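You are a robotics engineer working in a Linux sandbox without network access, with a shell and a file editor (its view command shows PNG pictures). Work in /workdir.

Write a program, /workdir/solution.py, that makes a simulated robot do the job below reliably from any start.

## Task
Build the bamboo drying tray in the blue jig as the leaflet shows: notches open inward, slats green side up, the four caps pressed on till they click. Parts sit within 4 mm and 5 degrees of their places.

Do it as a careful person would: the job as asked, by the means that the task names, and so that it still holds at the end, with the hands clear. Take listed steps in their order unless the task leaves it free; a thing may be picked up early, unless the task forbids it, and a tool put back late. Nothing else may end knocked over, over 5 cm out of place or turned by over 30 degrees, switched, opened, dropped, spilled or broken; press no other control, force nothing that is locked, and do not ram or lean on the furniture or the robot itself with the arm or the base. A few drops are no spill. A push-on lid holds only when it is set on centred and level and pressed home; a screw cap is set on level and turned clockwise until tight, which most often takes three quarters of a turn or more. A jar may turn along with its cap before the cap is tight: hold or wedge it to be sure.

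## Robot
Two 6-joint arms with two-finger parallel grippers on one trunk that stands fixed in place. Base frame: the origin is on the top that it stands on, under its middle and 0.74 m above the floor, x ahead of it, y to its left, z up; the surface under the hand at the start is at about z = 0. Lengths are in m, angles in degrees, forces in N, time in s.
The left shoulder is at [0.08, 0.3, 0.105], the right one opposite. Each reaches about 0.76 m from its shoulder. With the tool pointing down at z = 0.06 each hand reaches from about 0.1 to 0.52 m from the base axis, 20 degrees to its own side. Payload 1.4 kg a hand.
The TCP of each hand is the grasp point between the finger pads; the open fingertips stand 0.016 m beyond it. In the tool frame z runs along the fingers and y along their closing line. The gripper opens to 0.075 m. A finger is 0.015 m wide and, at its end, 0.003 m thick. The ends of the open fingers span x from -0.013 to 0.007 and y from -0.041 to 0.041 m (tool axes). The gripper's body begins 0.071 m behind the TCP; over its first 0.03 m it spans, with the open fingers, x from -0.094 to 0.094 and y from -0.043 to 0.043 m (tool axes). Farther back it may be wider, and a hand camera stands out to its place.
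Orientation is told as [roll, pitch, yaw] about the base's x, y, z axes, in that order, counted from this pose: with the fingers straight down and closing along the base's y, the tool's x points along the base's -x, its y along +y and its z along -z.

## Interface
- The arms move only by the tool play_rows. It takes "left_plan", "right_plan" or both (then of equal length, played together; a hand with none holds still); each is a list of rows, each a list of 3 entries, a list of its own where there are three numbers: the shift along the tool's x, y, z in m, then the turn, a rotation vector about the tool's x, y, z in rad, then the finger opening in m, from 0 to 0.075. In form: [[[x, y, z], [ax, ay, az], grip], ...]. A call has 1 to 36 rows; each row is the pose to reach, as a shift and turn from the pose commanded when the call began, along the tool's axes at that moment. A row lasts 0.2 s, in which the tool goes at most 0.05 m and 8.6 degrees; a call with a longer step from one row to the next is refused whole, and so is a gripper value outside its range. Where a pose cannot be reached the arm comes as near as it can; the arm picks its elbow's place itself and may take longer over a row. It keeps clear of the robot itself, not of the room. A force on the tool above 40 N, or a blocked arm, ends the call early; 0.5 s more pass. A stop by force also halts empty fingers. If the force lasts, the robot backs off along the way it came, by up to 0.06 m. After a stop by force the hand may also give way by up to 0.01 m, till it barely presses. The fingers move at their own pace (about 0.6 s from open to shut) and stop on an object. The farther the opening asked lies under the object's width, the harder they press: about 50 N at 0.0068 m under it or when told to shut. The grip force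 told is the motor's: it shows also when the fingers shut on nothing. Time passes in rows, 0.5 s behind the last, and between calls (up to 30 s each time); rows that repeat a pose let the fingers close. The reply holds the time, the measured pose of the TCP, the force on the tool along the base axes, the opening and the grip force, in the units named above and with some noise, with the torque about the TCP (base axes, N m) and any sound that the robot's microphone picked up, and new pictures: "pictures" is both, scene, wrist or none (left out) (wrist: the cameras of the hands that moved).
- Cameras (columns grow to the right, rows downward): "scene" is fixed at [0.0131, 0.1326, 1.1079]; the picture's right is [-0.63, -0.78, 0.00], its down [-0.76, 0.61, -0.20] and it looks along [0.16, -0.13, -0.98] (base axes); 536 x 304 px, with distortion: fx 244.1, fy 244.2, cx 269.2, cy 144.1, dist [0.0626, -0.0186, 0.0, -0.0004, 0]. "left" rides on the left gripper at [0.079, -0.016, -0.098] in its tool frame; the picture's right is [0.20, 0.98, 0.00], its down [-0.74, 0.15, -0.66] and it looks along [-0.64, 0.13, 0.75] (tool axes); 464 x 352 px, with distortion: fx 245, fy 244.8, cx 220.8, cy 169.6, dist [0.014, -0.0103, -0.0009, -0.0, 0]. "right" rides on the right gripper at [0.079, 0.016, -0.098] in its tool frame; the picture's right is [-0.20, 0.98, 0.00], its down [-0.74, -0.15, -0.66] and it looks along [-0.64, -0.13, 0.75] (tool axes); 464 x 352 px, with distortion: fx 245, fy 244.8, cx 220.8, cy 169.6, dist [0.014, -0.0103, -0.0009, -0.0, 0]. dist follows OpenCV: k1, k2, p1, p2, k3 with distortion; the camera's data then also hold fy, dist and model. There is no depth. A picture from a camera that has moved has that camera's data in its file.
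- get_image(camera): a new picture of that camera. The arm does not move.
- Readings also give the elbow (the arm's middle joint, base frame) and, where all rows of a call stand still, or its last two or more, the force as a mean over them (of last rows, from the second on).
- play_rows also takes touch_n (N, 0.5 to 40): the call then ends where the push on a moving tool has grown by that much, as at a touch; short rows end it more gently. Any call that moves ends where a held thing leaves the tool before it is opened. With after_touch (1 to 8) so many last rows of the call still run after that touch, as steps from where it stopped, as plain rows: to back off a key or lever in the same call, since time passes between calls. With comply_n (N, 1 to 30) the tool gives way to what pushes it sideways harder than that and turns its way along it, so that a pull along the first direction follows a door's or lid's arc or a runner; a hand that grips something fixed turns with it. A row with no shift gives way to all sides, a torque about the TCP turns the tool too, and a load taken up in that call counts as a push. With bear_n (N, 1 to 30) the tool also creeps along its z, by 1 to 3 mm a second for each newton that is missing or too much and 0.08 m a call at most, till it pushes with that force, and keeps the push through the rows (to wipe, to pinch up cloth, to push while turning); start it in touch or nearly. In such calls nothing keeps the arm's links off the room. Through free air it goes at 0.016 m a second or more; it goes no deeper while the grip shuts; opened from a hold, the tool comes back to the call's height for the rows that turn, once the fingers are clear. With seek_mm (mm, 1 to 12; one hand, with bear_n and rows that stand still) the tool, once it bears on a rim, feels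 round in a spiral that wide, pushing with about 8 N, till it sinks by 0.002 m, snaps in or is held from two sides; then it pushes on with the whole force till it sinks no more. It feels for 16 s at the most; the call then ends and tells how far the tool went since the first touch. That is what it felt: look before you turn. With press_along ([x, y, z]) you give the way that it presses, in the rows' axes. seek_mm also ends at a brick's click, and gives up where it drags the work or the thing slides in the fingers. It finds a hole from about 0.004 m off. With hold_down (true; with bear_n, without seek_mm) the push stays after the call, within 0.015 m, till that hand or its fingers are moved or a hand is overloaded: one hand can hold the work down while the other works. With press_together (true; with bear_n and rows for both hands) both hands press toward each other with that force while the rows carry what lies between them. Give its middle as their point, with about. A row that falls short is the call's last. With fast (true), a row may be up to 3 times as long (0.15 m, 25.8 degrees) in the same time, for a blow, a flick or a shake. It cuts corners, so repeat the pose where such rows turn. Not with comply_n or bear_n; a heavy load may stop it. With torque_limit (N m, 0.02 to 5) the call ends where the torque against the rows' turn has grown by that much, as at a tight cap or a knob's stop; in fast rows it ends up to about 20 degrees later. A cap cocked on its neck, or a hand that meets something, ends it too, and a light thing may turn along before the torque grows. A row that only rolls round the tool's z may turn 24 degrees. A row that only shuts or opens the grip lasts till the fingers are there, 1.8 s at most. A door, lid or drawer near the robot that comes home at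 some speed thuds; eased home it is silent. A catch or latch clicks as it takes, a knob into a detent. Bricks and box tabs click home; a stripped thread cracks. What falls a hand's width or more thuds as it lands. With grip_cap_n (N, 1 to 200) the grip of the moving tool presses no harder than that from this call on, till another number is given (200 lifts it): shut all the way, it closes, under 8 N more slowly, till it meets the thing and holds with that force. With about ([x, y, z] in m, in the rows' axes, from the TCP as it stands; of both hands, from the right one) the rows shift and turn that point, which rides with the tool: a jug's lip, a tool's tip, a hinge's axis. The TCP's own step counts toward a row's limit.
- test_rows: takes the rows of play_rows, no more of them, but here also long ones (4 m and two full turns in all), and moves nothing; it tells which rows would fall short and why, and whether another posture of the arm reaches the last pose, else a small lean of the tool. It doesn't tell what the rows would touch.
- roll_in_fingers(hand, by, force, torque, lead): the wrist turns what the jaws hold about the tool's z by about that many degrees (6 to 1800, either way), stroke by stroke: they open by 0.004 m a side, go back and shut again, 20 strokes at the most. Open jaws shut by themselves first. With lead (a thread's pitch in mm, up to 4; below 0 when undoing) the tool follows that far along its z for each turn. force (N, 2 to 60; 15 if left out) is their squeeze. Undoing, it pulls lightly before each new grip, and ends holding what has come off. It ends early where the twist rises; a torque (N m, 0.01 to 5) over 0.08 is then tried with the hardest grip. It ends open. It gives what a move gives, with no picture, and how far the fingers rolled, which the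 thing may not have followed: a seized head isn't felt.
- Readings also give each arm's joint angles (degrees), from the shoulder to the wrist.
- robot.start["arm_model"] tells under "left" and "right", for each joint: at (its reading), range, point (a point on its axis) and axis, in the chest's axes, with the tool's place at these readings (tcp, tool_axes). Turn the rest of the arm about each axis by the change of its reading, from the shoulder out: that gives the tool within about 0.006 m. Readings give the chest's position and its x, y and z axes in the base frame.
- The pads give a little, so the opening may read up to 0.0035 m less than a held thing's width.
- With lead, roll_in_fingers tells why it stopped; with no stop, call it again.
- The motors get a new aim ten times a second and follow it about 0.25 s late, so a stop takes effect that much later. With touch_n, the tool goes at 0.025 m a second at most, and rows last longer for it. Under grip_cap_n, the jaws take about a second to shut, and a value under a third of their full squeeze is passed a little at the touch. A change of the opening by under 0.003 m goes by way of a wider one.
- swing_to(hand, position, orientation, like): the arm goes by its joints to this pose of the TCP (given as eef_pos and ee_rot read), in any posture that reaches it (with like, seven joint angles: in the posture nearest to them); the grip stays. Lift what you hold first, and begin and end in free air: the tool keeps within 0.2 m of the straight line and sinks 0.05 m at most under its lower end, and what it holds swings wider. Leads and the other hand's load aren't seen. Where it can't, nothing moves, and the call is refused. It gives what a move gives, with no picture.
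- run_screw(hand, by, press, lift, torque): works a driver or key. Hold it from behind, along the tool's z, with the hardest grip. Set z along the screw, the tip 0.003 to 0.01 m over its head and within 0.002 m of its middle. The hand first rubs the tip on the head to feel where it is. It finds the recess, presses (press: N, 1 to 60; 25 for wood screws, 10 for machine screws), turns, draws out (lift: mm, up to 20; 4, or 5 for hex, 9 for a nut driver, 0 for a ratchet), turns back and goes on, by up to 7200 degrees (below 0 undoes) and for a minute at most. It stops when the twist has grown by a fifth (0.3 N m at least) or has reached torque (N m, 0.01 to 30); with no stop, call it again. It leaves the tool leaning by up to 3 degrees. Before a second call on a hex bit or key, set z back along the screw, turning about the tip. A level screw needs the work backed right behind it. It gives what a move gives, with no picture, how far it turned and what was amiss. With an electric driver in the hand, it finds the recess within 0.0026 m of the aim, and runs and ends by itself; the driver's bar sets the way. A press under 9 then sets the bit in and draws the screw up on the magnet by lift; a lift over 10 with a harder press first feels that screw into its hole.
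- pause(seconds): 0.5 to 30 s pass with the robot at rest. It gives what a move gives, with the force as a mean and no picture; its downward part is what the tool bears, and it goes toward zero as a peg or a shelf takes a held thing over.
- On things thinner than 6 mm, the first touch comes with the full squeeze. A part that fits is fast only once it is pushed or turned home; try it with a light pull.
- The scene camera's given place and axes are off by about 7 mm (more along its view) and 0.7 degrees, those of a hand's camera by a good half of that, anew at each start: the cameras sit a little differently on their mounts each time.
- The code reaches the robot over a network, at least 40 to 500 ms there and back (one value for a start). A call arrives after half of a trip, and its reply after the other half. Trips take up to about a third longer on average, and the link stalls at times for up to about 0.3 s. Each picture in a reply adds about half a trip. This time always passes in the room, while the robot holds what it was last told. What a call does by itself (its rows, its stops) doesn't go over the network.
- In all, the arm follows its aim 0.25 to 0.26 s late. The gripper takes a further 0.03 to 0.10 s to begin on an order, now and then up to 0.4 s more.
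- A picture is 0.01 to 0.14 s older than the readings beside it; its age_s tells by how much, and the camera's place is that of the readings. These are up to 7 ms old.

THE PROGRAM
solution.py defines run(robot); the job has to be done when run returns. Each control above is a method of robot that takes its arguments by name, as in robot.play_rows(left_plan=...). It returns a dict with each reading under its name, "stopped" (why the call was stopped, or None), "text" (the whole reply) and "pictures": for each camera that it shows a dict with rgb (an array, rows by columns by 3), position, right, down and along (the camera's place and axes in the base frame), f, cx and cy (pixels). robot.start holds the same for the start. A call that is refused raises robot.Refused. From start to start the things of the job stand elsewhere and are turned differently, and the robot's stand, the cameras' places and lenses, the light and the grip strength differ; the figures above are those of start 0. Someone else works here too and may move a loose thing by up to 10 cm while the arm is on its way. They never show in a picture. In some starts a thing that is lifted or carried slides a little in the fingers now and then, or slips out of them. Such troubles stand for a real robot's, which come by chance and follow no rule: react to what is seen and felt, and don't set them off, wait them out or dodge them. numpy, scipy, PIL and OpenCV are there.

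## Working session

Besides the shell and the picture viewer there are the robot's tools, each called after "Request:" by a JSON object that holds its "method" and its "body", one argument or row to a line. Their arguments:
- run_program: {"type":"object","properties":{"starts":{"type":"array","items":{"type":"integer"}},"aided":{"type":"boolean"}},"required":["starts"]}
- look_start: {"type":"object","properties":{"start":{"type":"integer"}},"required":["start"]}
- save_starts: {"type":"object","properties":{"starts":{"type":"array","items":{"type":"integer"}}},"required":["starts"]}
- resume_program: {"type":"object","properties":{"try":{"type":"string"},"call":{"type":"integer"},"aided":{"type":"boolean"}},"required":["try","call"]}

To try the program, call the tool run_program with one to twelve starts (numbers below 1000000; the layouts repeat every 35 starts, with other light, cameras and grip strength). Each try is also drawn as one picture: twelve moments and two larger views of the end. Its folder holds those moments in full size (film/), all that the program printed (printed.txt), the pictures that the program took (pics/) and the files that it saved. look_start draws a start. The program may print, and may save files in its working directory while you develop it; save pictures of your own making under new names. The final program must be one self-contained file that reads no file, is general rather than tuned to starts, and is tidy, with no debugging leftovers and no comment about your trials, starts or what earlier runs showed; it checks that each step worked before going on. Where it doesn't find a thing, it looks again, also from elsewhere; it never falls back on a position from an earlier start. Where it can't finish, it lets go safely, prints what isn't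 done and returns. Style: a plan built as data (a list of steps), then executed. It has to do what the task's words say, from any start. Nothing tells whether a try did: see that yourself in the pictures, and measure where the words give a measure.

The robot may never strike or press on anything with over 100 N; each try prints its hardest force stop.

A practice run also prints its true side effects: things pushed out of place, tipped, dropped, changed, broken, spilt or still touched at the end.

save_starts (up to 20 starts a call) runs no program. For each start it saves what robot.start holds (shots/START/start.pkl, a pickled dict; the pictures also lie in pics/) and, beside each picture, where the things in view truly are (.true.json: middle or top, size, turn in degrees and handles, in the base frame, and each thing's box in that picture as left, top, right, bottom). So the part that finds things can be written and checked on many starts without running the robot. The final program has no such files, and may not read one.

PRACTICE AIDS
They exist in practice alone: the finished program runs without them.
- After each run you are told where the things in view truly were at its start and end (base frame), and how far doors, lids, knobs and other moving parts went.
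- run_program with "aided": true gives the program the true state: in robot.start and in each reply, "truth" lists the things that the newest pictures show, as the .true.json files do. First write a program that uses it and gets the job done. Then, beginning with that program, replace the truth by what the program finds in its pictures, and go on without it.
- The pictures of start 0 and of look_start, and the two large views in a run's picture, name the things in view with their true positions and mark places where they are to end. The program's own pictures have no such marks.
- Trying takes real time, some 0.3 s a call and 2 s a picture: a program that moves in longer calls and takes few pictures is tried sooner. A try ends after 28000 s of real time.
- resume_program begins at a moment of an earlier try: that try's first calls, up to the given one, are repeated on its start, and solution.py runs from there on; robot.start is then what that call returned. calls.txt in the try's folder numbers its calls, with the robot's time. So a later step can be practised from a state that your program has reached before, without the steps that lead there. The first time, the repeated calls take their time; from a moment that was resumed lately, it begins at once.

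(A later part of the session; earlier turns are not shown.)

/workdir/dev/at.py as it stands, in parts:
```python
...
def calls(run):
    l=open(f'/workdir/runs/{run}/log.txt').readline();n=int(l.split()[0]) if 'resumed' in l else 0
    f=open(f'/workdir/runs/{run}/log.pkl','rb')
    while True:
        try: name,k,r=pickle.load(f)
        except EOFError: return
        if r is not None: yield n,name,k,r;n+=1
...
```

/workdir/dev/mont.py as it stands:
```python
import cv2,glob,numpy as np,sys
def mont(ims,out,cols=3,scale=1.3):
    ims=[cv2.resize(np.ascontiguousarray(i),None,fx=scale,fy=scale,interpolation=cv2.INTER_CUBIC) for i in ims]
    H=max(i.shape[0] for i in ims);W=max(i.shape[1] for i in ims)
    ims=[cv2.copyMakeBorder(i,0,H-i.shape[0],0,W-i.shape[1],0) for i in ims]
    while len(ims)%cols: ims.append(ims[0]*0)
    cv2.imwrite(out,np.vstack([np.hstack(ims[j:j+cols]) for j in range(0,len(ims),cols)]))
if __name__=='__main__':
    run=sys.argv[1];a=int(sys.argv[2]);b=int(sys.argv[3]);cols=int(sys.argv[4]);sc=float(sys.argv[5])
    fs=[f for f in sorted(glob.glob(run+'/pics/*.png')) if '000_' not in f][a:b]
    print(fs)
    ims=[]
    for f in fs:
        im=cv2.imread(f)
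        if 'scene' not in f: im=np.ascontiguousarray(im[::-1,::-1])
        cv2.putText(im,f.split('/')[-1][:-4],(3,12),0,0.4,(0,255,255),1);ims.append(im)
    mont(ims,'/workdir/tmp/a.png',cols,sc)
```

```bash
cd /workdir && for s in 3 5 ; do echo == $s; sed -n '/STEP 20/,/STEP 21/p' runs/013_start$s/log.txt | grep -v -E "settle|trial .* (-|0\.[012])" | cut -c1-170 | head -75; done
```

```text
== 3
 302   1387  2135| STEP 20 fit the cap at x = +0.072, y = +0.132 of the jig
 302   1387  2137| fit the cap at x = +0.072, y = +0.132 of the jig: fit right cost 0.0 form 0 tilt 20 at -0.003 opening 0.031 from [ 0.129 -0.152  0.   ]
 303   1397  2147|    look 0.82 [0.72] 30 shows 0.89
 304   1402  2153|    look 0.75 [0.65] 20 shows 0.89
 305   1407  2158|   at grasp [ 0.3 -0.5  1.1  0.  -0.  -0.2]
 306   1409  2160|   width 0.0168
 307   1411  2167|    look 0.74 [0.63, 0.57, 0.62, 0.51, 0.63, 0.65, 0.67, 0.62] 20 shows 0.63
 307   1411  2167|    in hand [-0.4 -0.2 -0.4 -0.1  0.1  0. ]
 308   1418  2177|    look 0.87 [0.72] 27 shows 0.11
 308   1418  2177|    in hand [ 0.   0.  -0.1  0.   0.1 -0. ]
 309   1422  2185|    look 0.84 [0.7] 26 shows 0.11
 309   1422  2185|    in hand [ 0.   0.  -0.1 -0.   0.1  0. ]
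 309   1422  2185|   miss [[-0.1, 0.6, -0.3], [-0.1, 0.6, -0.3]]
 310   1427  2191|   miss [[0.4, 0.4, 0.7], [0.4, 0.4, 0.7]]
 311   1431  2201|    look 0.82 [0.67] 21 shows 0.08
 311   1431  2201|    in hand [ 0. -0. -0. -0.  0.  0.]
 311   1431  2201|   down 2.5 [[0.3, 0.4, 4.1], [0.3, 0.4, 4.1]]
 312   1435  2211|    STOP False  : [[1.0, 0.0, 0.0001], [0.0, 1.0, 0.0], [-0.0001, 0.0, 1.0]]
 313   1436  2214|   bear 7 [ 0.9  0.2 -0.1] [ 71.7 131.9  75.7] False
 314   1439  2225|    STOP False  : [[1.0, 0.0, 0.0002], [0.0, 1.0, -0.0001], [-0.0002, 0.0001, 1.0]]
 315   1440  2229|   bear 12 [ 1.4  0.1 -1.6] [ 71.6 131.6  74.2] False
 316   1444  2240|    STOP False  : [[1.0, 0.0, 0.0002], [0.0, 1.0, -0.0001], [-0.0002, 0.0001, 1.0]]
 317   1445  2243|   bear 18 [ 1.3  0.3 -1.6] [ 70.8 131.5  74.1] False
 319   1449  2250| PRINT While trying to fit the cap at x = +0.072, y = +0.132 of the jig: the cap did not click
 326   1485  2311|   FOUND
 326   1485  2312| fit the cap at x = +0.072, y = +0.132 of the jig: push right cost 0.0 form 0 tilt 20 at -0.003 opening 0.000 from [0.074 0.133 0.054]
 327   1511  2335|    look 0.71 [0.58, 0.42] 25 shows 0.99
 328   1516  2340|    look 0.73 [0.63, 0.62] 31 shows 0.96
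 330   1525  2359|    STOP False  : [[1.0, 0.0, 0.0001], [0.0, 1.0, 0.0], [-0.0001, 0.0, 1.0]]
 331   1526  2362|   bear 12 [ 0.7  0.6 -1.4] [ 80.7 132.7  90.7] False
 332   1529  2378|    STOP False  : [[1.0, 0.0, 0.0], [0.0, 1.0, 0.0], [0.0, 0.0, 1.0]]
 333   1530  2381|   bear 20 [ 0.7  0.6 -1.4] [111.5 137.5  37.7] False
 334   1534  2392|    STOP False  : [[1.0, 0.0, 0.0004], [0.0, 1.0, -0.0001], [-0.0004, 0.0001, 1.0]]
 335   1535  2395|   bear 30 [ 0.7  0.6 -1.4] [138.8 143.2  18.3] False
 337   1539  2405| PRINT While trying to fit the cap at x = +0.072, y = +0.132 of the jig: the cap did not click
 345   1580  2462|   FOUND
 345   1580  2463| fit the cap at x = +0.072, y = +0.132 of the jig: push right cost 0.0 form 0 tilt 20 at -0.003 opening 0.000 from [0.072 0.133 0.066]
 346   1597  2479|    look 0.72 [0.39, 0.37] 33 shows 0.25
 346   1597  2479| PRINT While trying to fit the cap at x = +0.072, y = +0.132 of the jig: the cap is not where it was
 352   1632  2532|   FOUND
 352   1632  2535| fit the cap at x = +0.072, y = +0.132 of the jig: push right cost 0.0 form 0 tilt 20 at -0.003 opening 0.000 from [0.071 0.132 0.054]
 353   1648  2549|    look 0.71 [0.55, 0.6] 28 shows 0.99
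 354   1653  2556|    look 0.70 [0.58, 0.62] 29 shows 0.99
 356   1662  2574|    STOP False  : [[1.0, 0.0, 0.0002], [0.0, 1.0, -0.0001], [-0.0002, 0.0001, 1.0]]
 357   1663  2577|   bear 12 [-0.2 -0.2 -0.4] [ 71.  134.5  91.5] False
 358   1666  2589|    STOP False  : [[1.0, 0.0, 0.0001], [0.0, 1.0, 0.0], [-0.0001, 0.0, 1.0]]
 359   1667  2592|   bear 20 [-0.2 -0.2 -0.4] [105.8 149.9  51. ] False
 360   1671  2605|    STOP False  : [[1.0, 0.0, 0.0003], [0.0, 1.0, -0.0001], [-0.0003, 0.0001, 1.0]]
 361   1672  2607|   bear 30 [-0.2 -0.2 -0.4] [138.5 157.4  27.7] False
 363   1676  2617| PRINT Not done: no click was heard at the step to fit the cap at x = +0.072, y = +0.132 of the jig
 363   1676  2617| STEP 21 fit the cap at x = +0.072, y = -0.132 of the jig
== 5
 316   1489  2254| STEP 20 fit the cap at x = +0.072, y = +0.132 of the jig
 316   1489  2256| fit the cap at x = +0.072, y = +0.132 of the jig: fit left cost 0.0 form 0 tilt 20 at -0.002 opening 0.031 from [0.194 0.16  0.   ]
 317   1502  2269|    look 0.84 [0.8] 39 shows 0.99
 318   1507  2274|    look 0.79 [0.75] 38 shows 0.97
 319   1512  2279|   at grasp [ 0.7 -0.6  2.1 -0.3 -0.4 -0.1]
 320   1514  2282|   at grasp again [-0.6  0.6 -1.  -0.1  0.  -0.1]
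 321   1516  2285|   width 0.0166
 322   1519  2291|    look 0.72 [0.64, 0.46, 0.51, 0.6, 0.64, 0.6, 0.56, 0.69] 28 shows 0.01
 322   1519  2291|    in hand [-0.6  0.2 -0.3  0.   0.1 -0. ]
 323   1524  2306|    look 0.81 [0.65, 0.5, 0.55, 0.53, 0.6, 0.61, 0.67, 0.62] 28 shows 0.01
 323   1524  2306|    in hand [ 0.   0.  -0.  -0.   0.1  0. ]
 324   1532  2318|    look 0.84 [0.64, 0.62, 0.58, 0.63, 0.7, 0.59, 0.67, 0.69] 28 shows 0.01
 324   1532  2318|    in hand [ 0.2 -0.  -0.1 -0.   0.1  0. ]
 324   1532  2318|   miss [[-1.3, 0.2, -1.5], [-1.3, 0.2, -1.5]]
 325   1538  2326|   miss [[-0.6, -0.0, -0.6], [-0.6, -0.0, -0.6]]
 326   1542  2337|    look 0.82 [0.64, 0.67, 0.66, 0.54, 0.67, 0.73, 0.58, 0.7] 26 shows 0.07
 326   1542  2337|    in hand [ 0.1  0.  -0.1  0.   0.1 -0. ]
 326   1542  2337|   down 2.5 [[0.4, -0.5, 4.7], [0.4, -0.5, 4.7]]
 327   1548  2352|    STOP False  : [[1.0, 0.0, 0.0001], [0.0, 1.0, 0.0], [-0.0001, 0.0, 1.0]]
 328   1549  2356|   bear 7 [ 0.6 -0.2 -1.5] [ 71.8 130.2  72.8] False
 329   1552  2368|    STOP False  : [[1.0, 0.0, 0.0001], [0.0, 1.0, 0.0], [-0.0001, 0.0, 1.0]]
 330   1553  2371|   bear 12 [ 1.   0.2 -1.6] [ 71.9 130.8  72.7] False
 331   1557  2383|    STOP False  : [[1.0, 0.0, 0.0002], [0.0, 1.0, 0.0], [-0.0002, 0.0, 1.0]]
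 332   1558  2386|   bear 18 [ 1.3  0.  -1.9] [ 71.7 131.   72.4] False
 334   1562  2393| PRINT While trying to fit the cap at x = +0.072, y = +0.132 of the jig: the cap did not click
 343   1608  2454|   FOUND
 343   1608  2456| fit the cap at x = +0.072, y = +0.132 of the jig: push left cost 0.0 form 0 tilt 20 at -0.003 opening 0.000 from [0.074 0.133 0.053]
 345   1630  2476|    look 0.59 [0.63, 0.81] 29 shows 0.97
 345   1630  2476| PRINT While trying to fit the cap at x = +0.072, y = +0.132 of the jig: the cap lies otherwise than it did
 345   1630  2476| fit the cap at x = +0.072, y = +0.132 of the jig: push left cost 0.0 form 0 tilt 20 at -0.003 opening 0.000 from [0.07  0.131 0.06 ]
 346   1634  2480|    look 0.57 [0.81] 40 shows 0.99
 347   1639  2486|    look 0.60 [0.8] 42 shows 0.99
 349   1648  2498|    STOP False  : [[1.0, 0.0, 0.0001], [0.0, 1.0, 0.0], [-0.0001, 0.0, 1.0]]
 350   1649  2501|   bear 12 [-1.8 -0.6  2.4] [ 62.7 133.9  88.2] False
 351   1653  2509|    STOP False  : [[1.0, 0.0, 0.0002], [0.0, 1.0, 0.0], [-0.0002, 0.0, 1.0]]
 352   1654  2512|   bear 20 [-1.8 -0.6  2.4] [ 61.9 133.3  87.7] False
 353   1658  2524|    STOP False  : [[1.0, 0.0, 0.0001], [0.0, 1.0, 0.0], [-0.0001, 0.0, 1.0]]
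 354   1659  2527|   bear 30 [-1.8 -0.6  2.4] [ 93.2 107.2  63.5] False
 356   1663  2537| PRINT While trying to fit the cap at x = +0.072, y = +0.132 of the jig: the cap did not click
 365   1714  2613|   FOUND
 365   1714  2614| fit the cap at x = +0.072, y = +0.132 of the jig: push left cost 0.0 form 0 tilt 20 at -0.003 opening 0.000 from [0.075 0.133 0.059]
 367   1745  2644|    look 0.53 [0.62, 0.74] 37 shows 0.99
 368   1750  2650|    look 0.55 [0.79] 39 shows 0.99
 370   1759  2665|    STOP False  : [[1.0, 0.0, 0.0001], [0.0, 1.0, 0.0], [-0.0001, 0.0, 1.0]]
 371   1760  2668|   bear 12 [-1.6 -0.1  7.9] [ 66.  134.1  90.1] False
 372   1764  2678|    STOP False  : [[1.0, 0.0, 0.0002], [0.0, 1.0, 0.0], [-0.0002, 0.0, 1.0]]
 373   1765  2680|   bear 20 [-1.6 -0.1  7.9] [ 64.9 133.6  89.8] False
 374   1768  2689|    STOP False  : [[1.0, 0.0, 0.0003], [0.0, 1.0, 0.0001], [-0.0003, -0.0001, 1.0]]
 375   1770  2691|   bear 30 [-1.6 -0.1  7.9] [ 64.7 133.4  89.2] False
 377   1774  2701| PRINT Not done: no click was heard at the step to fit the cap at x = +0.072, y = +0.132 of the jig
 377   1774  2701| STEP 21 fit the cap at x = +0.072, y = -0.132 of the jig
```

```bash
cd /workdir && cat dev/pics.py dev/raw.py; cat dev/show.py
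```

```text
"""pics.py RUN cols scale x0 y0 x1 y1 call... : wrist pictures (upright) of these calls (a-b ranges allowed)"""
import sys,pickle,numpy as np,cv2
from mont import mont
run=sys.argv[1];cols=int(sys.argv[2]);sc=float(sys.argv[3]);x0,y0,x1,y1=map(int,sys.argv[4:8]);want=set()
for a in sys.argv[8:]:
    a=a.split('-');want|=set(range(int(a[0]),int(a[-1])+1))
f=open(f'/workdir/runs/{run}/log.pkl','rb');ims=[]
import re
n=int(open(f'/workdir/runs/{run}/log.txt').readline().split()[0]) if 'resumed' in open(f'/workdir/runs/{run}/log.txt').readline() else 0
while n<=max(want):
    try: name,k,r=pickle.load(f)
    except EOFError: break
    if r is None: continue
    if n in want:
        for c,p in (r.get('pictures') or {}).items():
            im=np.asarray(p['rgb'])[:,:,::-1]
            if c!='scene': im=im[::-1,::-1][y0:y1,x0:x1]
            im=cv2.resize(np.ascontiguousarray(im),None,fx=sc,fy=sc,interpolation=cv2.INTER_CUBIC)
            cv2.putText(im,f'{n} {c}',(3,14),0,0.5,(0,255,255),1);ims.append(im)
    n+=1
mont(ims,'/workdir/tmp/a.png',cols,1)
"""raw.py RUN a b [full]: readings of calls a..b"""
import sys,pickle,numpy as np
run=sys.argv[1];a,b=int(sys.argv[2]),int(sys.argv[3])
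l=open(f'/workdir/runs/{run}/log.txt').readline();n=int(l.split()[0]) if 'resumed' in l else 0
f=open(f'/workdir/runs/{run}/log.pkl','rb')
while n<=b:
    try: name,k,r=pickle.load(f)
    except EOFError: break
    if r is None: continue
    if n>=a:
        s='left' if 'left_plan' in k or k.get('hand')=='left' else 'right'
        extra={x:v for x,v in k.items() if 'plan' not in x and x not in('position','orientation','like','hand','pictures')}
        print(n,name,s,r.get('time_s'),r.get(s+'_eef_pos'),r.get(s+'_ee_rot'),r.get(s+'_wrist_force'),r.get(s+'_gripper_width'),r.get(s+'_grasp_force'),extra,'|',r['text'].split('time_s')[0].strip()[:200],'|',r['text'].split('chest axes')[-1].split('\n',1)[-1][:200].replace('\n',' / ') )
        if len(sys.argv)>4: print(r['text'])
    n+=1
import cv2,numpy as np
from mont import mont
def draw(pic,scale=2,text='',flip=True):
    import core as C
    im=cv2.resize(np.ascontiguousarray(pic.image[:,:,::-1].clip(0,255).astype(np.uint8)),None,fx=scale,fy=scale,interpolation=cv2.INTER_CUBIC)
    if hasattr(pic,'edges'):
        E=pic.edges;moved,_=E.measure(pic.bodies);w=E.match(moved,np.full(len(moved),.7))[1]
        T=np.array([T for _,T in pic.bodies])[E.body];u=(pic.pixels(pic.local(C.apply(T,E.point[:,None])[:,0]))+.5)*scale-.5
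        for a,o in zip(u,w): cv2.circle(im,tuple(np.round(a*4).astype(int)),3,(0,255,0) if o>.5 else (0,0,255),-1,cv2.LINE_AA,2)
    if flip: im=np.ascontiguousarray(im[::-1,::-1])
    cv2.putText(im,text,(4,20),0,.6,(0,255,255),1,cv2.LINE_AA)
    return im
```

```bash
cd /workdir/dev && python3 raw.py 013_start3 305 320 | cut -c1-330; echo; for s in 1 3 5 10 13 20 25 31; do echo == $s; grep -E "bear|down 2.5|STEP 2|cap.*cost" ../runs/013_start$s/log.txt | cut -c1-170 | sed 's/fit the cap at x = //; s/of the jig//' | head -24; done
```

```text
305 play_rows right 1406.9 [0.4581, -0.4585, 0.0195] [-2.7, -19.1, 7.4] [-0.2, -0.4, 0.8] 0.0307 0.1 {} |  | : [[1.0, 0.0, 0.0], [0.0, 1.0, 0.0], [0.0, 0.0, 1.0]]
306 play_rows right 1408.7 [0.4582, -0.4581, 0.0195] [-2.7, -19.1, 7.4] [0.0, 0.3, 0.5] 0.0168 59.8 {} |  | : [[1.0, 0.0, 0.0], [0.0, 1.0, 0.0], [0.0, 0.0, 1.0]]
307 play_rows right 1411.2 [0.4573, -0.4575, 0.037] [-2.3, -18.4, 7.3] [0.2, -0.6, -1.8] 0.0168 60.1 {} |  | : [[1.0, 0.0, 0.0], [0.0, 1.0, 0.0], [0.0, 0.0, 1.0]]
308 play_rows right 1417.9 [0.4036, -0.1754, 0.0987] [-2.3, -18.4, 7.6] [3.4, 1.2, 1.1] 0.0168 59.9 {} |  | : [[1.0, 0.0, 0.0], [0.0, 1.0, 0.0], [0.0, 0.0, 1.0]]
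309 play_rows right 1422.5 [0.4038, -0.1745, 0.0877] [-2.7, -19.2, 7.4] [0.9, 0.3, 0.3] 0.0168 59.9 {} |  | : [[1.0, 0.0, 0.0], [0.0, 1.0, 0.0], [0.0, 0.0, 1.0]]
310 play_rows right 1426.8 [0.404, -0.1747, 0.0888] [-2.7, -19.6, 7.4] [1.3, 0.0, 0.8] 0.0168 60.0 {} |  | : [[1.0, 0.0, 0.0], [0.0, 1.0, 0.0], [0.0, 0.0, 1.0]]
311 play_rows right 1431.0 [0.4039, -0.1752, 0.077] [-2.8, -19.9, 7.7] [1.0, 0.8, 1.9] 0.0168 60.0 {} |  | : [[1.0, 0.0, 0.0], [0.0, 1.0, 0.0], [0.0, 0.0, 1.0]]
312 play_rows right 1434.9 [0.4039, -0.1756, 0.0719] [-2.6, -20.8, 7.6] [2.1, 2.7, 8.7] 0.0168 60.0 {'bear_n': 7, 'press_along': [0.3544402979937203, -0.0006165978359443565, 0.9350784432149162]} |  | : [[1.0, 0.0, 0.0001], [0.0, 1.0, 0.0], [-0.0001, 0.0, 1.0]]
313 swing_to right 1435.8 [0.404, -0.1755, 0.0727] [-2.6, -20.9, 7.6] [-0.4, 1.2, 0.9] 0.0168 60.1 {} |  | : [[1.0, 0.0, 0.0], [0.0, 1.0, 0.0], [0.0, 0.0, 1.0]]
314 play_rows right 1439.4 [0.404, -0.1758, 0.0701] [-2.3, -22.3, 7.5] [-0.2, 0.3, 12.7] 0.0168 59.9 {'bear_n': 12, 'press_along': [0.3703609392548742, -0.006221678168718771, 0.9288670870447573]} |  | : [[1.0, 0.0, 0.0002], [0.0, 1.0, -0.0001], [-0.0002, 0.0001, 1.0]]
315 swing_to right 1440.4 [0.4039, -0.1758, 0.0711] [-2.3, -22.4, 7.5] [1.2, 0.7, 1.4] 0.0168 60.4 {} |  | : [[1.0, 0.0, 0.0], [0.0, 1.0, 0.0], [0.0, 0.0, 1.0]]
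316 play_rows right 1444.0 [0.4035, -0.1762, 0.0694] [-1.6, -24.7, 7.3] [-3.9, -0.5, 18.8] 0.0168 60.2 {'bear_n': 18, 'press_along': [0.39351830471101973, -0.01431840133921923, 0.9192052693715667]} |  | : [[1.0, 0.0, 0.0002], [0.0, 1.0, -0.0001], [-0.0002, 0.0001, 1.0]]
317 swing_to right 1445.0 [0.4031, -0.1759, 0.0708] [-1.6, -24.8, 7.3] [0.3, -0.3, 0.2] 0.0168 59.7 {} |  | : [[1.0, 0.0, 0.0], [0.0, 1.0, 0.0], [0.0, 0.0, 1.0]]
318 play_rows right 1446.5 [0.4032, -0.1761, 0.0708] [-1.6, -24.8, 7.3] [1.4, 1.8, 1.1] 0.0248 0.1 {} |  | : [[1.0, 0.0, 0.0], [0.0, 1.0, 0.0], [0.0, 0.0, 1.0]]
319 play_rows right 1448.8 [0.4011, -0.1771, 0.0907] [-2.0, -24.0, 7.5] [2.4, 1.5, -0.9] 0.0248 0.1 {} |  | : [[1.0, 0.0, 0.0], [0.0, 1.0, 0.0], [0.0, 0.0, 1.0]]
320 play_rows right 1450.8 [0.4019, -0.1767, 0.0953] [-1.9, -24.1, 7.5] [0.7, 0.5, -1.7] 0.0248 0.1 {} |  | : [[1.0, 0.0, 0.0], [0.0, 1.0, 0.0], [0.0, 0.0, 1.0]]

== 1
  47    276   502| STEP 2 fit the batten at x = +0.000, y = -0.132 
 438   2242  3483| STEP 20 +0.072, y = +0.132 
 438   2242  3485| +0.072, y = +0.132 : fit right cost 0.2 form 0 tilt 28 at -0.004 opening 0.031 from [ 0.236 -0.333  0.   ]
 449   2299  3574|   down 2.5 [[0.4, 0.3, 2.7], [0.4, 0.3, 2.7]]
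 451   2304  3591|   bear 7 [-0.5  1.2  1.6] [ 67.8 129.6  77.1] True
 453   2308  3598| STEP 21 +0.072, y = -0.132 
 453   2308  3602| +0.072, y = -0.132 : fit right cost 0.1 form 0 tilt 28 at -0.004 opening 0.031 from [ 0.258 -0.169 -0.   ]
 462   2350  3664|   down 2.5 [[0.2, 0.1, 3.7], [0.2, 0.1, 3.7]]
 464   2356  3680|   bear 7 [0.7 0.3 1.1] [  71.1 -131.9   77.7] True
 466   2360  3686| STEP 22 -0.072, y = +0.132 
 466   2360  3688| -0.072, y = +0.132 : fit right cost 1.7 form 0 tilt 36 at -0.005 opening 0.031 from [ 0.341 -0.3    0.   ]
 479   2416  3775| -0.072, y = +0.132 : fit left cost 0.0 form 0 tilt 20 at 0.001 opening 0.031 from [-0.148  0.088  0.   ]
 491   2475  3864|   down 2.5 [[0.8, 0.1, 4.7], [0.8, 0.1, 4.7]]
 493   2482  3883|   bear 7 [0.9 0.6 2.3] [-70.9 133.5  76.6] True
 495   2486  3890| STEP 23 -0.072, y = -0.132 
 495   2486  3892| -0.072, y = -0.132 : fit right cost 3.3 form 0 tilt 42 at -0.006 opening 0.031 from [ 0.366 -0.228 -0.   ]
 508   2552  4003| -0.072, y = -0.132 : fit right cost 0.0 form 0 tilt 20 at -0.003 opening 0.031 from [-0.061 -0.214  0.   ]
 518   2598  4077|   down 2.5 [[0.2, -0.1, 3.7], [0.2, -0.1, 3.7]]
 520   2605  4098|   bear 7 [0.5 0.1 1.1] [ -72.5 -132.2   75.6] True
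== 3
  46    245   482| STEP 2 fit the batten at x = +0.000, y = -0.132 
 302   1387  2135| STEP 20 +0.072, y = +0.132 
 302   1387  2137| +0.072, y = +0.132 : fit right cost 0.0 form 0 tilt 20 at -0.003 opening 0.031 from [ 0.129 -0.152  0.   ]
 311   1431  2201|   down 2.5 [[0.3, 0.4, 4.1], [0.3, 0.4, 4.1]]
 313   1436  2214|   bear 7 [ 0.9  0.2 -0.1] [ 71.7 131.9  75.7] False
 315   1440  2229|   bear 12 [ 1.4  0.1 -1.6] [ 71.6 131.6  74.2] False
 317   1445  2243|   bear 18 [ 1.3  0.3 -1.6] [ 70.8 131.5  74.1] False
 326   1485  2312| +0.072, y = +0.132 : push right cost 0.0 form 0 tilt 20 at -0.003 opening 0.000 from [0.074 0.133 0.054]
 331   1526  2362|   bear 12 [ 0.7  0.6 -1.4] [ 80.7 132.7  90.7] False
 333   1530  2381|   bear 20 [ 0.7  0.6 -1.4] [111.5 137.5  37.7] False
 335   1535  2395|   bear 30 [ 0.7  0.6 -1.4] [138.8 143.2  18.3] False
 345   1580  2463| +0.072, y = +0.132 : push right cost 0.0 form 0 tilt 20 at -0.003 opening 0.000 from [0.072 0.133 0.066]
 352   1632  2535| +0.072, y = +0.132 : push right cost 0.0 form 0 tilt 20 at -0.003 opening 0.000 from [0.071 0.132 0.054]
 357   1663  2577|   bear 12 [-0.2 -0.2 -0.4] [ 71.  134.5  91.5] False
 359   1667  2592|   bear 20 [-0.2 -0.2 -0.4] [105.8 149.9  51. ] False
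 361   1672  2607|   bear 30 [-0.2 -0.2 -0.4] [138.5 157.4  27.7] False
 363   1676  2617| STEP 21 +0.072, y = -0.132 
 363   1676  2618| +0.072, y = -0.132 : fit right cost 0.1 form 0 tilt 28 at -0.004 opening 0.031 from [ 0.265 -0.063 -0.   ]
 371   1714  2678|   down 2.5 [[0.3, -0.2, 3.5], [0.3, -0.2, 3.5]]
 373   1720  2694|   bear 7 [ 1.6 -0.4 -1.6] [  69.8 -132.2   75.1] False
 375   1724  2707|   bear 12 [ 1.6 -1.2 -1.7] [  69.3 -132.9   74.9] False
 377   1729  2721|   bear 18 [ 1.7 -1.5 -1.3] [  68.6 -133.2   75.1] False
 385   1768  2797| +0.072, y = -0.132 : push right cost 0.0 form 0 tilt 20 at -0.003 opening 0.000 from [ 0.074 -0.132  0.054]
 390   1807  2849|   bear 12 [ 0.4 -0.1 -1.2] [  88.9 -142.8   72.6] False
== 5
  49    276   495| STEP 2 fit the batten at x = +0.000, y = -0.132 
 316   1489  2254| STEP 20 +0.072, y = +0.132 
 316   1489  2256| +0.072, y = +0.132 : fit left cost 0.0 form 0 tilt 20 at -0.002 opening 0.031 from [0.194 0.16  0.   ]
 326   1542  2337|   down 2.5 [[0.4, -0.5, 4.7], [0.4, -0.5, 4.7]]
 328   1549  2356|   bear 7 [ 0.6 -0.2 -1.5] [ 71.8 130.2  72.8] False
 330   1553  2371|   bear 12 [ 1.   0.2 -1.6] [ 71.9 130.8  72.7] False
 332   1558  2386|   bear 18 [ 1.3  0.  -1.9] [ 71.7 131.   72.4] False
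 343   1608  2456| +0.072, y = +0.132 : push left cost 0.0 form 0 tilt 20 at -0.003 opening 0.000 from [0.074 0.133 0.053]
 345   1630  2476| +0.072, y = +0.132 : push left cost 0.0 form 0 tilt 20 at -0.003 opening 0.000 from [0.07  0.131 0.06 ]
 350   1649  2501|   bear 12 [-1.8 -0.6  2.4] [ 62.7 133.9  88.2] False
 352   1654  2512|   bear 20 [-1.8 -0.6  2.4] [ 61.9 133.3  87.7] False
 354   1659  2527|   bear 30 [-1.8 -0.6  2.4] [ 93.2 107.2  63.5] False
 365   1714  2614| +0.072, y = +0.132 : push left cost 0.0 form 0 tilt 20 at -0.003 opening 0.000 from [0.075 0.133 0.059]
 371   1760  2668|   bear 12 [-1.6 -0.1  7.9] [ 66.  134.1  90.1] False
 373   1765  2680|   bear 20 [-1.6 -0.1  7.9] [ 64.9 133.6  89.8] False
 375   1770  2691|   bear 30 [-1.6 -0.1  7.9] [ 64.7 133.4  89.2] False
 377   1774  2701| STEP 21 +0.072, y = -0.132 
 377   1774  2703| +0.072, y = -0.132 : fit right cost 0.0 form 0 tilt 20 at -0.003 opening 0.031 from [ 0.154 -0.138  0.   ]
 389   1831  2807| +0.072, y = -0.132 : fit right cost 0.0 form 0 tilt 20 at -0.003 opening 0.031 from [ 0.154 -0.138  0.   ]
 398   1905  2896| +0.072, y = -0.132 : fit right cost 0.1 form 0 tilt 28 at -0.004 opening 0.031 from [ 0.281 -0.199  0.   ]
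 409   1967  2972| +0.072, y = -0.132 : fit right cost 0.0 form 0 tilt 20 at -0.000 opening 0.031 from [ 0.273 -0.199  0.   ]
 418   2009  3033|   down 2.5 [[0.2, 1.1, 4.9], [0.2, 1.1, 4.9]]
 420   2014  3048|   bear 7 [ 0.5  1.5 -0.9] [  72.7 -129.5   74.3] False
 422   2018  3062|   bear 12 [ 0.5  1.6 -1.2] [  72.4 -129.5   74. ] False
== 10
  45    244   449| STEP 2 fit the batten at x = +0.000, y = -0.132 
 381   1850  2825| STEP 20 +0.072, y = +0.132 
 381   1850  2830| +0.072, y = +0.132 : fit right cost 0.0 form 0 tilt 20 at -0.003 opening 0.031 from [ 0.03  -0.291  0.   ]
 391   1896  2893|   down 2.5 [[0.3, -0.1, 2.9], [0.3, -0.1, 2.9]]
 393   1900  2907|   bear 7 [ 1.1 -0.3  1. ] [ 73.5 131.4  75.9] True
 395   1904  2912| STEP 21 +0.072, y = -0.132 
 395   1904  2914| +0.072, y = -0.132 : fit right cost 0.1 form 0 tilt 28 at -0.004 opening 0.031 from [ 0.274 -0.27  -0.   ]
 405   1952  2991|   down 2.5 [[0.4, 0.1, 4.6], [0.4, 0.1, 4.6]]
 407   1957  3002|   bear 7 [-0.2 -0.6  1.2] [  68.2 -133.    73.6] True
 409   1961  3007| STEP 22 -0.072, y = +0.132 
 409   1961  3011| -0.072, y = +0.132 : fit right cost 1.4 form 0 tilt 36 at -0.005 opening 0.031 from [ 0.322 -0.278 -0.   ]
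 410   1970  3024| -0.072, y = +0.132 : fit right cost 1.4 form 0 tilt 36 at -0.005 opening 0.031 from [ 0.328 -0.28  -0.   ]
 419   2016  3099|   down 2.5 [[1.9, 3.0, 12.3], [1.9, 3.0, 12.3]]
 423   2035  3139|   down 2.5 [[0.4, 0.3, 4.9], [0.4, 0.3, 4.9]]
 425   2041  3154|   bear 7 [ 1.2 -0.6  1.3] [-72.7 132.2  74. ] True
 427   2044  3159| STEP 23 -0.072, y = -0.132 
 427   2044  3161| -0.072, y = -0.132 : lay right cost 3.4 form 0 tilt 47 at -0.006 opening 0.031 from [ 0.372 -0.299 -0.   ]
 429   2056  3177| -0.072, y = -0.132 : lay right cost 4.3 form 0 tilt 47 at -0.006 opening 0.031 from [ 0.379 -0.302 -0.   ]
 431   2067  3193| -0.072, y = -0.132 : lay right cost 5.5 form 0 tilt 47 at -0.006 opening 0.031 from [ 0.385 -0.304 -0.   ]
 432   2074  3203| -0.072, y = -0.132 : lay right cost 7.4 form 0 tilt 51 at -0.006 opening 0.031 from [ 0.393 -0.305 -0.   ]
 434   2085  3222| -0.072, y = -0.132 : lay right cost 4.3 form 0 tilt 47 at -0.006 opening 0.031 from [ 0.379 -0.303 -0.   ]
 437   2097  3242| -0.072, y = -0.132 : lay right cost 4.4 form 0 tilt 47 at -0.006 opening 0.031 from [ 0.38  -0.303  0.   ]
 449   2145  3318| -0.072, y = -0.132 : fit right cost 0.0 form 0 tilt 20 at -0.002 opening 0.031 from [ 0.25  -0.247 -0.   ]
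 450   2153  3327| -0.072, y = -0.132 : fit right cost 0.0 form 0 tilt 20 at -0.002 opening 0.031 from [ 0.255 -0.246 -0.   ]
== 13
  47    268   515| STEP 2 fit the batten at x = +0.000, y = -0.132 
 346   1595  2390| STEP 20 +0.072, y = +0.132 
 346   1595  2393| +0.072, y = +0.132 : fit right cost 0.2 form 0 tilt 28 at -0.003 opening 0.031 from [ 0.209 -0.125  0.   ]
 356   1645  2472|   down 2.5 [[-1.4, -2.4, -1.1], [-1.4, -2.4, -1.1]]
 358   1652  2490|   bear 7 [-1.  -1.9 -2.8] [ 71.5 129.5  75.4] True
 360   1656  2496| STEP 21 +0.072, y = -0.132 
 360   1656  2498| +0.072, y = -0.132 : fit right cost 0.0 form 0 tilt 20 at -0.003 opening 0.031 from [ 0.261 -0.172  0.   ]
 370   1702  2568|   down 2.5 [[0.3, -0.0, 5.1], [0.3, -0.0, 5.1]]
 372   1706  2581|   bear 7 [ 0.9 -0.  -0.2] [  73.2 -131.4   73.9] False
 374   1711  2595|   bear 12 [ 0.8 -0.1 -0.2] [  72.7 -131.7   73.9] False
 376   1716  2610|   bear 18 [ 0.8  0.2 -0.1] [  72.1 -131.6   73.9] False
 386   1760  2683| +0.072, y = -0.132 : push right cost 0.0 form 0 tilt 20 at -0.003 opening 0.000 from [ 0.075 -0.132  0.056]
 392   1804  2732|   bear 12 [0.5 0.2 1. ] [  71.9 -130.5   92.2] False
 394   1808  2743|   bear 20 [0.5 0.2 1. ] [  71.2 -131.    92.2] False
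 396   1812  2757|   bear 30 [0.5 0.2 1. ] [ 108.5 -118.    44.5] False
 405   1852  2836| +0.072, y = -0.132 : push right cost 0.0 form 0 tilt 20 at -0.003 opening 0.000 from [ 0.072 -0.13   0.056]
 410   1885  2876|   bear 12 [-1.   0.5  0.8] [  73.7 -133.    92.5] False
 412   1889  2890|   bear 20 [-1.   0.5  0.8] [  73.1 -133.3   92.4] False
 414   1894  2906|   bear 30 [-1.   0.5  0.8] [ 105.5 -123.5   40.6] False
 416   1898  2912| STEP 22 -0.072, y = +0.132 
 416   1898  2915| -0.072, y = +0.132 : fit right cost 0.8 form 0 tilt 28 at -0.001 opening 0.031 from [ 0.14  -0.096  0.001]
 426   1945  2995|   down 2.5 [[2.2, 2.8, 13.0], [2.2, 2.8, 13.0]]
 429   1958  3022|   down 2.5 [[0.2, -0.9, 4.0], [0.2, -0.9, 4.0]]
 431   1963  3039|   bear 7 [ 0.3 -0.9  1.9] [-70.2 128.6  76.7] True
== 20
  47    257   477| STEP 2 fit the batten at x = +0.000, y = -0.132 
 320   1518  2307| STEP 20 +0.072, y = +0.132 
 320   1518  2310| +0.072, y = +0.132 : fit left cost 0.0 form 0 tilt 20 at -0.003 opening 0.031 from [0.148 0.197 0.   ]
 330   1571  2395|   down 2.5 [[-0.1, 0.7, 0.8], [-0.1, 0.7, 0.8]]
 332   1576  2410|   bear 7 [ 0.6  0.1 -1.5] [ 72.4 133.5  71.5] False
 334   1580  2424|   bear 12 [ 0.9 -0.6 -1.6] [ 72.3 133.3  71.3] False
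 336   1585  2439|   bear 18 [ 0.6 -1.1 -1.9] [ 71.4 133.5  70.9] False
 347   1634  2515| +0.072, y = +0.132 : push left cost 0.0 form 0 tilt 20 at -0.003 opening 0.000 from [0.075 0.13  0.058]
 353   1679  2574|   bear 12 [ 0.4 -0.6  3.1] [ 71.5 134.4  90.5] False
 355   1684  2587|   bear 20 [ 0.4 -0.6  3.1] [ 71.  135.3  90.3] False
 357   1688  2599|   bear 30 [ 0.4 -0.6  3.1] [100.3 109.9  59.4] False
 368   1740  2677| +0.072, y = +0.132 : push left cost 0.0 form 0 tilt 20 at -0.001 opening 0.000 from [0.073 0.132 0.057]
 374   1779  2723|   bear 12 [ 0.5 -0.3  2.7] [ 71.3 134.5  91. ] False
 376   1784  2735|   bear 20 [ 0.5 -0.3  2.7] [ 70.8 134.5  90.3] False
 378   1788  2748|   bear 30 [ 0.5 -0.3  2.7] [ 97.1 106.3  56.8] False
 380   1792  2758| STEP 21 +0.072, y = -0.132 
 380   1792  2760| +0.072, y = -0.132 : fit right cost 0.0 form 0 tilt 20 at -0.002 opening 0.031 from [ 0.194 -0.134 -0.   ]
 390   1840  2837|   down 2.5 [[1.0, -0.2, 5.3], [1.0, -0.2, 5.3]]
 392   1846  2854|   bear 7 [ 0.9 -0.3  1.5] [  71.1 -133.6   74.6] True
 394   1850  2859| STEP 22 -0.072, y = +0.132 
 394   1850  2862| -0.072, y = +0.132 : fit right cost 0.0 form 0 tilt 20 at -0.001 opening 0.031 from [ 0.173 -0.087  0.   ]
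 403   1897  2940| -0.072, y = +0.132 : fit right cost 0.0 form 0 tilt 20 at -0.003 opening 0.031 from [ 0.233 -0.055  0.   ]
 412   1961  3024|   down 2.5 [[1.9, 2.1, 12.1], [1.9, 2.1, 12.1]]
 414   1971  3047|   down 2.5 [[-1.0, -0.1, 3.4], [-1.0, -0.1, 3.4]]
== 25
  52    287   549| STEP 2 fit the batten at x = +0.000, y = -0.132 
 457   2146  3405| STEP 20 +0.072, y = +0.132 
 457   2146  3407| +0.072, y = +0.132 : fit right cost 0.0 form 0 tilt 20 at -0.003 opening 0.031 from [ 0.143 -0.125  0.001]
 469   2203  3491|   down 2.5 [[-0.4, -0.0, 1.8], [-0.4, -0.0, 1.8]]
 471   2209  3505|   bear 7 [ 0.2  0.7 -0.3] [ 71.5 133.2  74.6] False
 473   2213  3519|   bear 12 [ 0.5  0.6 -1.6] [ 71.2 132.6  73.1] False
 475   2217  3532|   bear 18 [ 0.7  1.  -1.6] [ 70.6 132.2  73. ] False
 485   2265  3606| +0.072, y = +0.132 : push left cost 0.0 form 0 tilt 20 at -0.003 opening 0.000 from [0.075 0.134 0.054]
 487   2289  3630| +0.072, y = +0.132 : push left cost 0.0 form 0 tilt 20 at -0.003 opening 0.000 from [0.071 0.132 0.059]
 492   2307  3656|   bear 12 [-1.8 -0.7  2.1] [ 61.1 131.5  88.1] False
 494   2311  3671|   bear 20 [-1.8 -0.7  2.1] [ 89.3 109.5  63.7] False
 496   2315  3688|   bear 30 [-1.8 -0.7  2.1] [104.5  89.7  52.5] False
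 507   2372  3776| +0.072, y = +0.132 : push left cost 0.0 form 0 tilt 20 at -0.003 opening 0.000 from [0.074 0.132 0.057]
 509   2395  3797| +0.072, y = +0.132 : push left cost 0.0 form 0 tilt 20 at -0.003 opening 0.000 from [0.072 0.132 0.062]
 514   2412  3825|   bear 12 [-2.  -0.2  5.7] [ 62.3 132.8  88. ] False
 516   2416  3836|   bear 20 [-2.  -0.2  5.7] [ 62.  132.9  87.6] False
 518   2421  3848|   bear 30 [-2.  -0.2  5.7] [ 61.6 132.   86.6] False
 520   2425  3858| STEP 21 +0.072, y = -0.132 
 520   2425  3860| +0.072, y = -0.132 : fit right cost 0.0 form 0 tilt 20 at -0.003 opening 0.031 from [ 0.239 -0.321  0.   ]
 530   2469  3930|   down 2.5 [[0.6, 0.1, 4.1], [0.6, 0.1, 4.1]]
 532   2474  3943|   bear 7 [ 1.1  0.4 -1.8] [  72.1 -131.8   70.7] False
 534   2478  3957|   bear 12 [ 1.4  0.3 -1.8] [  72.1 -132.    70.6] False
 536   2482  3970|   bear 18 [ 1.6 -0.  -2. ] [  71.6 -132.4   70.3] False
 556   2599  4193| +0.072, y = -0.132 : tip right cost 1000.8 form 1 tilt 47 at 0.006 opening 0.000 from [ 0.149  0.248 -0.   ]
== 31
  49    253   494| STEP 2 fit the batten at x = +0.000, y = -0.132 
 345   1554  2384| STEP 20 +0.072, y = +0.132 
 345   1554  2387| +0.072, y = +0.132 : fit right cost 0.0 form 0 tilt 20 at -0.003 opening 0.031 from [ 0.242 -0.185  0.   ]
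 357   1607  2468| +0.072, y = +0.132 : fit right cost 0.0 form 0 tilt 20 at -0.002 opening 0.031 from [ 0.21 -0.19 -0.  ]
 370   1668  2569| +0.072, y = +0.132 : fit left cost 0.0 form 0 tilt 20 at 0.002 opening 0.031 from [0.063 0.204 0.   ]
 380   1715  2639|   down 2.5 [[0.6, -0.5, 2.2], [0.6, -0.5, 2.2]]
 382   1721  2658|   bear 7 [ 1.3 -0.4  1. ] [ 72.6 132.8  74.5] True
 384   1725  2664| STEP 21 +0.072, y = -0.132 
 384   1725  2665| +0.072, y = -0.132 : fit right cost 0.0 form 0 tilt 20 at -0.003 opening 0.031 from [ 0.138 -0.207  0.   ]
 394   1765  2721|   down 2.5 [[0.5, 0.3, 4.7], [0.5, 0.3, 4.7]]
 396   1769  2732|   bear 7 [0.4 0.2 1.2] [  72.6 -131.5   77. ] True
 398   1773  2737| STEP 22 -0.072, y = +0.132 
 398   1773  2740| -0.072, y = +0.132 : fit right cost 1.0 form 0 tilt 28 at -0.004 opening 0.031 from [0.275 0.111 0.   ]
 409   1828  2833|   down 2.5 [[1.8, 2.2, 7.3], [1.8, 2.2, 7.3]]
 411   1834  2849|   bear 7 [4.3 4.7 7.9] [-69.  136.   91.1] False
 413   1838  2861|   bear 12 [ 9.8 10.4 -8. ] [-64.2 141.1  75.1] False
 415   1842  2874|   bear 18 [ 22.1  25.3 -25.1] [-53.5 154.7  57.7] False
 426   1888  2955| -0.072, y = +0.132 : tip left cost 1.4 form 1 tilt 42 at 0.006 opening 0.031 from [0.016 0.19  0.   ]
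 429   1929  2990| -0.072, y = +0.132 : tip right cost 1000.9 form 1 tilt 35 at 0.006 opening 0.000 from [0.015 0.189 0.   ]
 437   1969  3052| -0.072, y = +0.132 : tip right cost 1000.7 form 1 tilt 54 at 0.007 opening 0.000 from [0.015 0.189 0.   ]
 445   2033  3145| -0.072, y = +0.132 : tip right cost 1000.7 form 1 tilt 54 at 0.007 opening 0.000 from [0.015 0.188 0.   ]
 454   2098  3257| -0.072, y = +0.132 : tip left cost 1.3 form 1 tilt 42 at 0.006 opening 0.031 from [0.016 0.19  0.   ]
 457   2137  3294| -0.072, y = +0.132 : tip right cost 1000.7 form 1 tilt 51 at 0.007 opening 0.000 from [0.015 0.189 0.   ]
 466   2192  3390| -0.072, y = +0.132 : tip right cost 1000.7 form 1 tilt 51 at 0.007 opening 0.000 from [ 0.015  0.189 -0.   ]
```

```bash
cd /workdir/dev && python3 pics.py 013_start3 4 2 120 30 360 230 304 307 308 309 311 319 327 328 
```

```text
(no output)
```

View /workdir/tmp/a.png

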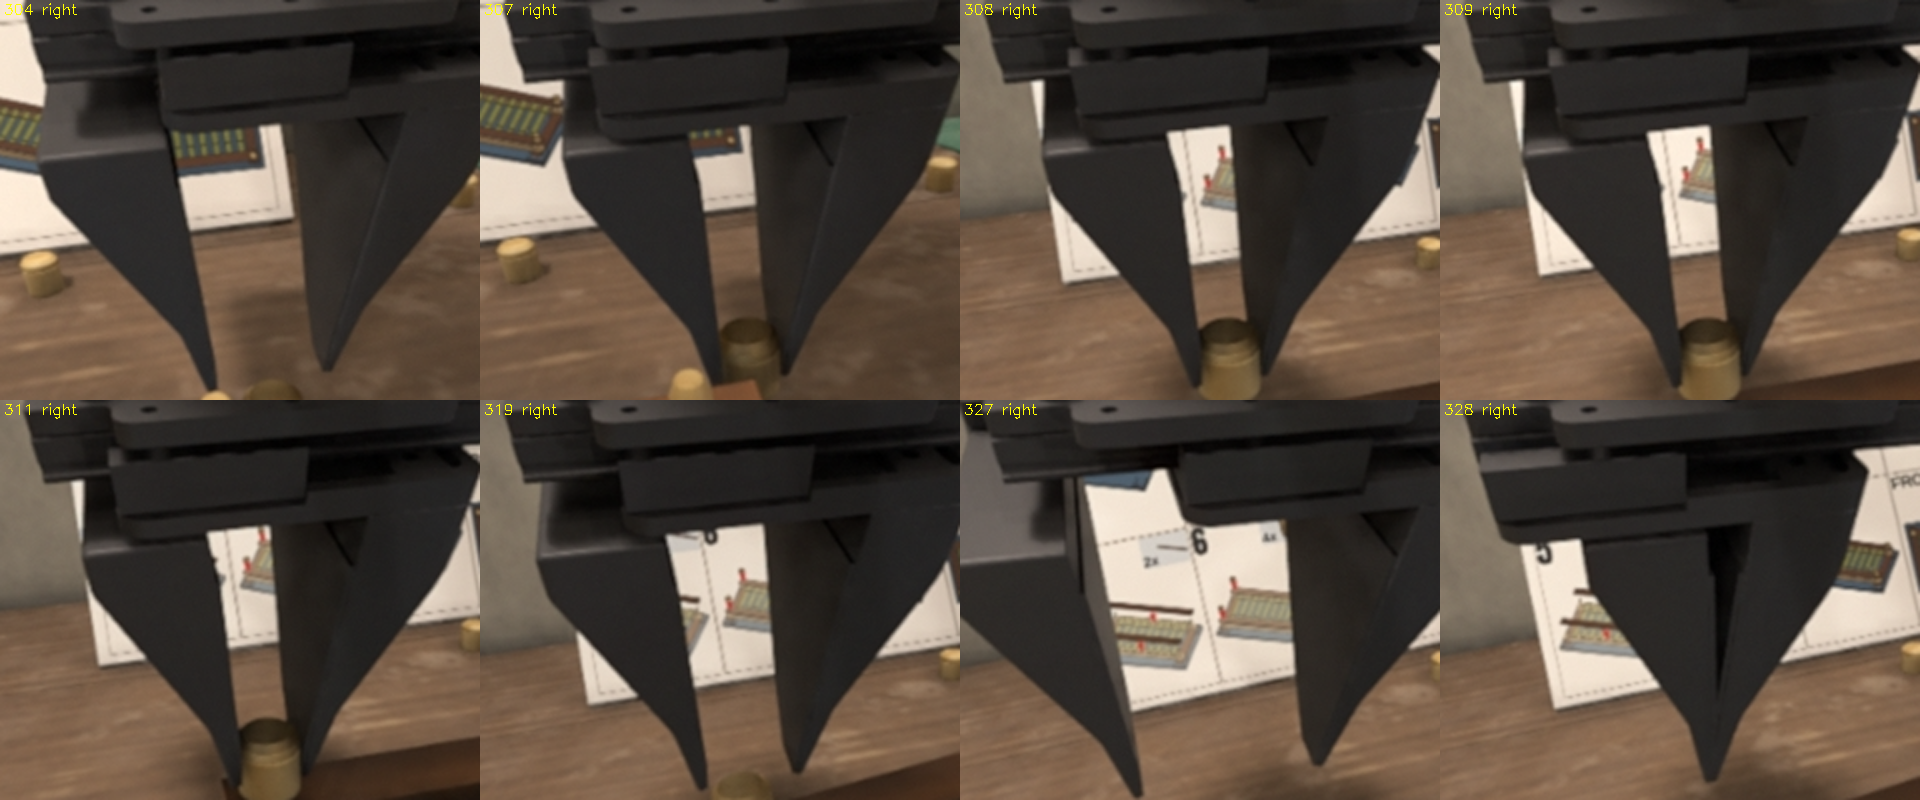

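```bash
cd /workdir/dev && cat > h1.py <<'E'
import sys,pickle,numpy as np
from at import calls
for s in (1,3,5,10,13,20,25,31):
    print('==',s);prev=None
    for n,name,k,r in calls(f'013_start{s}'):
        sd='left' if 'left_plan' in k or k.get('hand')=='left' else 'right'
        if r.get('heard') or k.get('bear_n')==7:
            print(n,name,sd,k.get('bear_n'),'dt %.1f'%(r['time_s']-prev['time_s']),np.round((np.array(r[sd+'_eef_pos'])-prev[sd+'_eef_pos'])*1000,1),np.round(np.array(r[sd+'_ee_rot'])-prev[sd+'_ee_rot'],1),r[sd+'_wrist_force'],r[sd+'_gripper_width'],r[sd+'_grasp_force'],r.get('heard'),'|',r['text'].split('time_s')[0].strip()[:150])
        if 'time_s' in r and sd+'_eef_pos' in r: prev=r
E
python3 h1.py | cut -c1-220
```

```text
== 1
450 play_rows right 7 dt 4.1 [-0.4  0.1 -2.1] [-0.1 -1.3  0.1] [1.3, 2.1, 7.7] 0.0165 60.2 snap | 
463 play_rows right 7 dt 4.2 [ 0.5  0.4 -3.5] [ 0.3 -0.6 -0.1] [1.4, 1.0, 7.8] 0.0168 59.6 snap | 
492 play_rows left 7 dt 5.2 [ 0.1  0.6 -3.4] [0.1 0.  0. ] [0.6, -2.0, 10.3] 0.0168 60.0 snap | 
519 play_rows right 7 dt 5.0 [ 0.   0.6 -3. ] [ 0.6 -0.5 -0.2] [-0.8, -0.4, 10.2] 0.0167 60.4 snap | 
== 3
312 play_rows right 7 dt 3.9 [ 0.  -0.4 -5.1] [ 0.2 -0.9 -0.1] [2.1, 2.7, 8.7] 0.0168 60.0 None | 
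372 play_rows right 7 dt 5.0 [ 0.6 -0.8 -6.4] [-0.5 -0.6  0.2] [-1.1, 0.0, 8.1] 0.0168 59.9 None | 
456 play_rows right 7 dt 3.8 [ 0.3  0.5 -6.9] [0.4 0.  0. ] [1.6, 1.1, 8.4] 0.0166 60.1 None | 
== 5
327 play_rows left 7 dt 5.8 [ 0.3  0.3 -7.3] [-0.7 -0.1  0.2] [0.3, -2.0, 7.8] 0.0166 53.8 None | 
419 play_rows right 7 dt 3.9 [-0.1  0.6 -6.2] [ 0.5  0.  -0.1] [2.0, 1.8, 9.0] 0.0166 54.0 None | 
473 play_rows right 7 dt 4.0 [-1.6  0.  -2.8] [0.8 0.5 0. ] [2.4, 2.9, 9.4] 0.0165 54.0 snap | 
== 10
392 play_rows right 7 dt 3.7 [ 0.7 -0.1 -3. ] [ 0.3 -0.5 -0.2] [1.2, 1.9, 8.2] 0.0167 56.9 snap | 
406 play_rows right 7 dt 3.7 [-0.8 -0.5 -4.6] [-0.1 -0.1 -0.1] [-0.4, -0.4, 9.9] 0.0168 57.6 snap | 
424 play_rows right 7 dt 4.9 [ 0.7 -0.6 -3.9] [ 0.  -0.3  0.1] [-2.1, 2.3, 9.6] 0.0169 57.4 snap | 
460 play_rows right 7 dt 5.6 [-0.2 -0.2 -3.8] [-0.2 -0.2 -0.1] [-2.3, 0.2, 8.9] 0.0167 56.8 snap | 
== 13
357 play_rows right 7 dt 6.2 [-0.4 -0.4 -2.7] [-0.1 -0.9  0.1] [2.7, 3.1, 8.2] 0.0167 56.1 snap | 
371 play_rows right 7 dt 3.9 [ 0.6  0.3 -6.2] [ 0.1 -0.1  0. ] [1.9, 1.1, 9.8] 0.0166 56.2 None | 
430 play_rows right 7 dt 3.9 [ 0.  -0.2 -3.1] [-0.3 -0.3  0.1] [1.9, 2.4, 8.5] 0.0165 56.1 snap | 
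== 20
331 play_rows left 7 dt 3.9 [ 0.1 -0.6 -3.4] [ 0.5 -1.5 -0.1] [3.2, -2.5, 7.7] 0.0171 50.2 None | 
391 play_rows right 7 dt 5.5 [-0.1 -0.4 -4.8] [ 0.1 -0.3 -0.1] [-0.7, 0.1, 8.4] 0.0168 49.7 snap | 
415 play_rows right 7 dt 3.9 [ 0.3  1.2 -5.7] [ 0.4 -0.2  0. ] [0.1, 0.7, 9.0] 0.0169 49.8 None | 
== 25
470 play_rows right 7 dt 4.6 [ 0.3  0.8 -2.9] [ 0.9 -0.9 -0.3] [2.9, 2.4, 8.4] 0.0167 50.0 None | 
531 play_rows right 7 dt 3.8 [ 0.5  0.  -7.1] [ 0.1 -0.5 -0.1] [1.3, 0.2, 10.0] 0.0171 50.1 None | 
== 31
381 play_rows left 7 dt 5.3 [-0.1  0.1 -2.3] [-0.1 -1.4  0.1] [1.0, -0.8, 6.6] 0.0167 52.9 snap | 
395 play_rows right 7 dt 3.5 [-0.3  0.1 -4. ] [-0.1 -0.1  0. ] [1.5, -0.1, 8.5] 0.0167 53.0 snap | 
410 play_rows right 7 dt 5.0 [ 1.5  2.2 -0.4] [ 1.3 -0.8 -0.6] [-1.1, -1.4, 9.3] 0.0164 53.3 None | 
```

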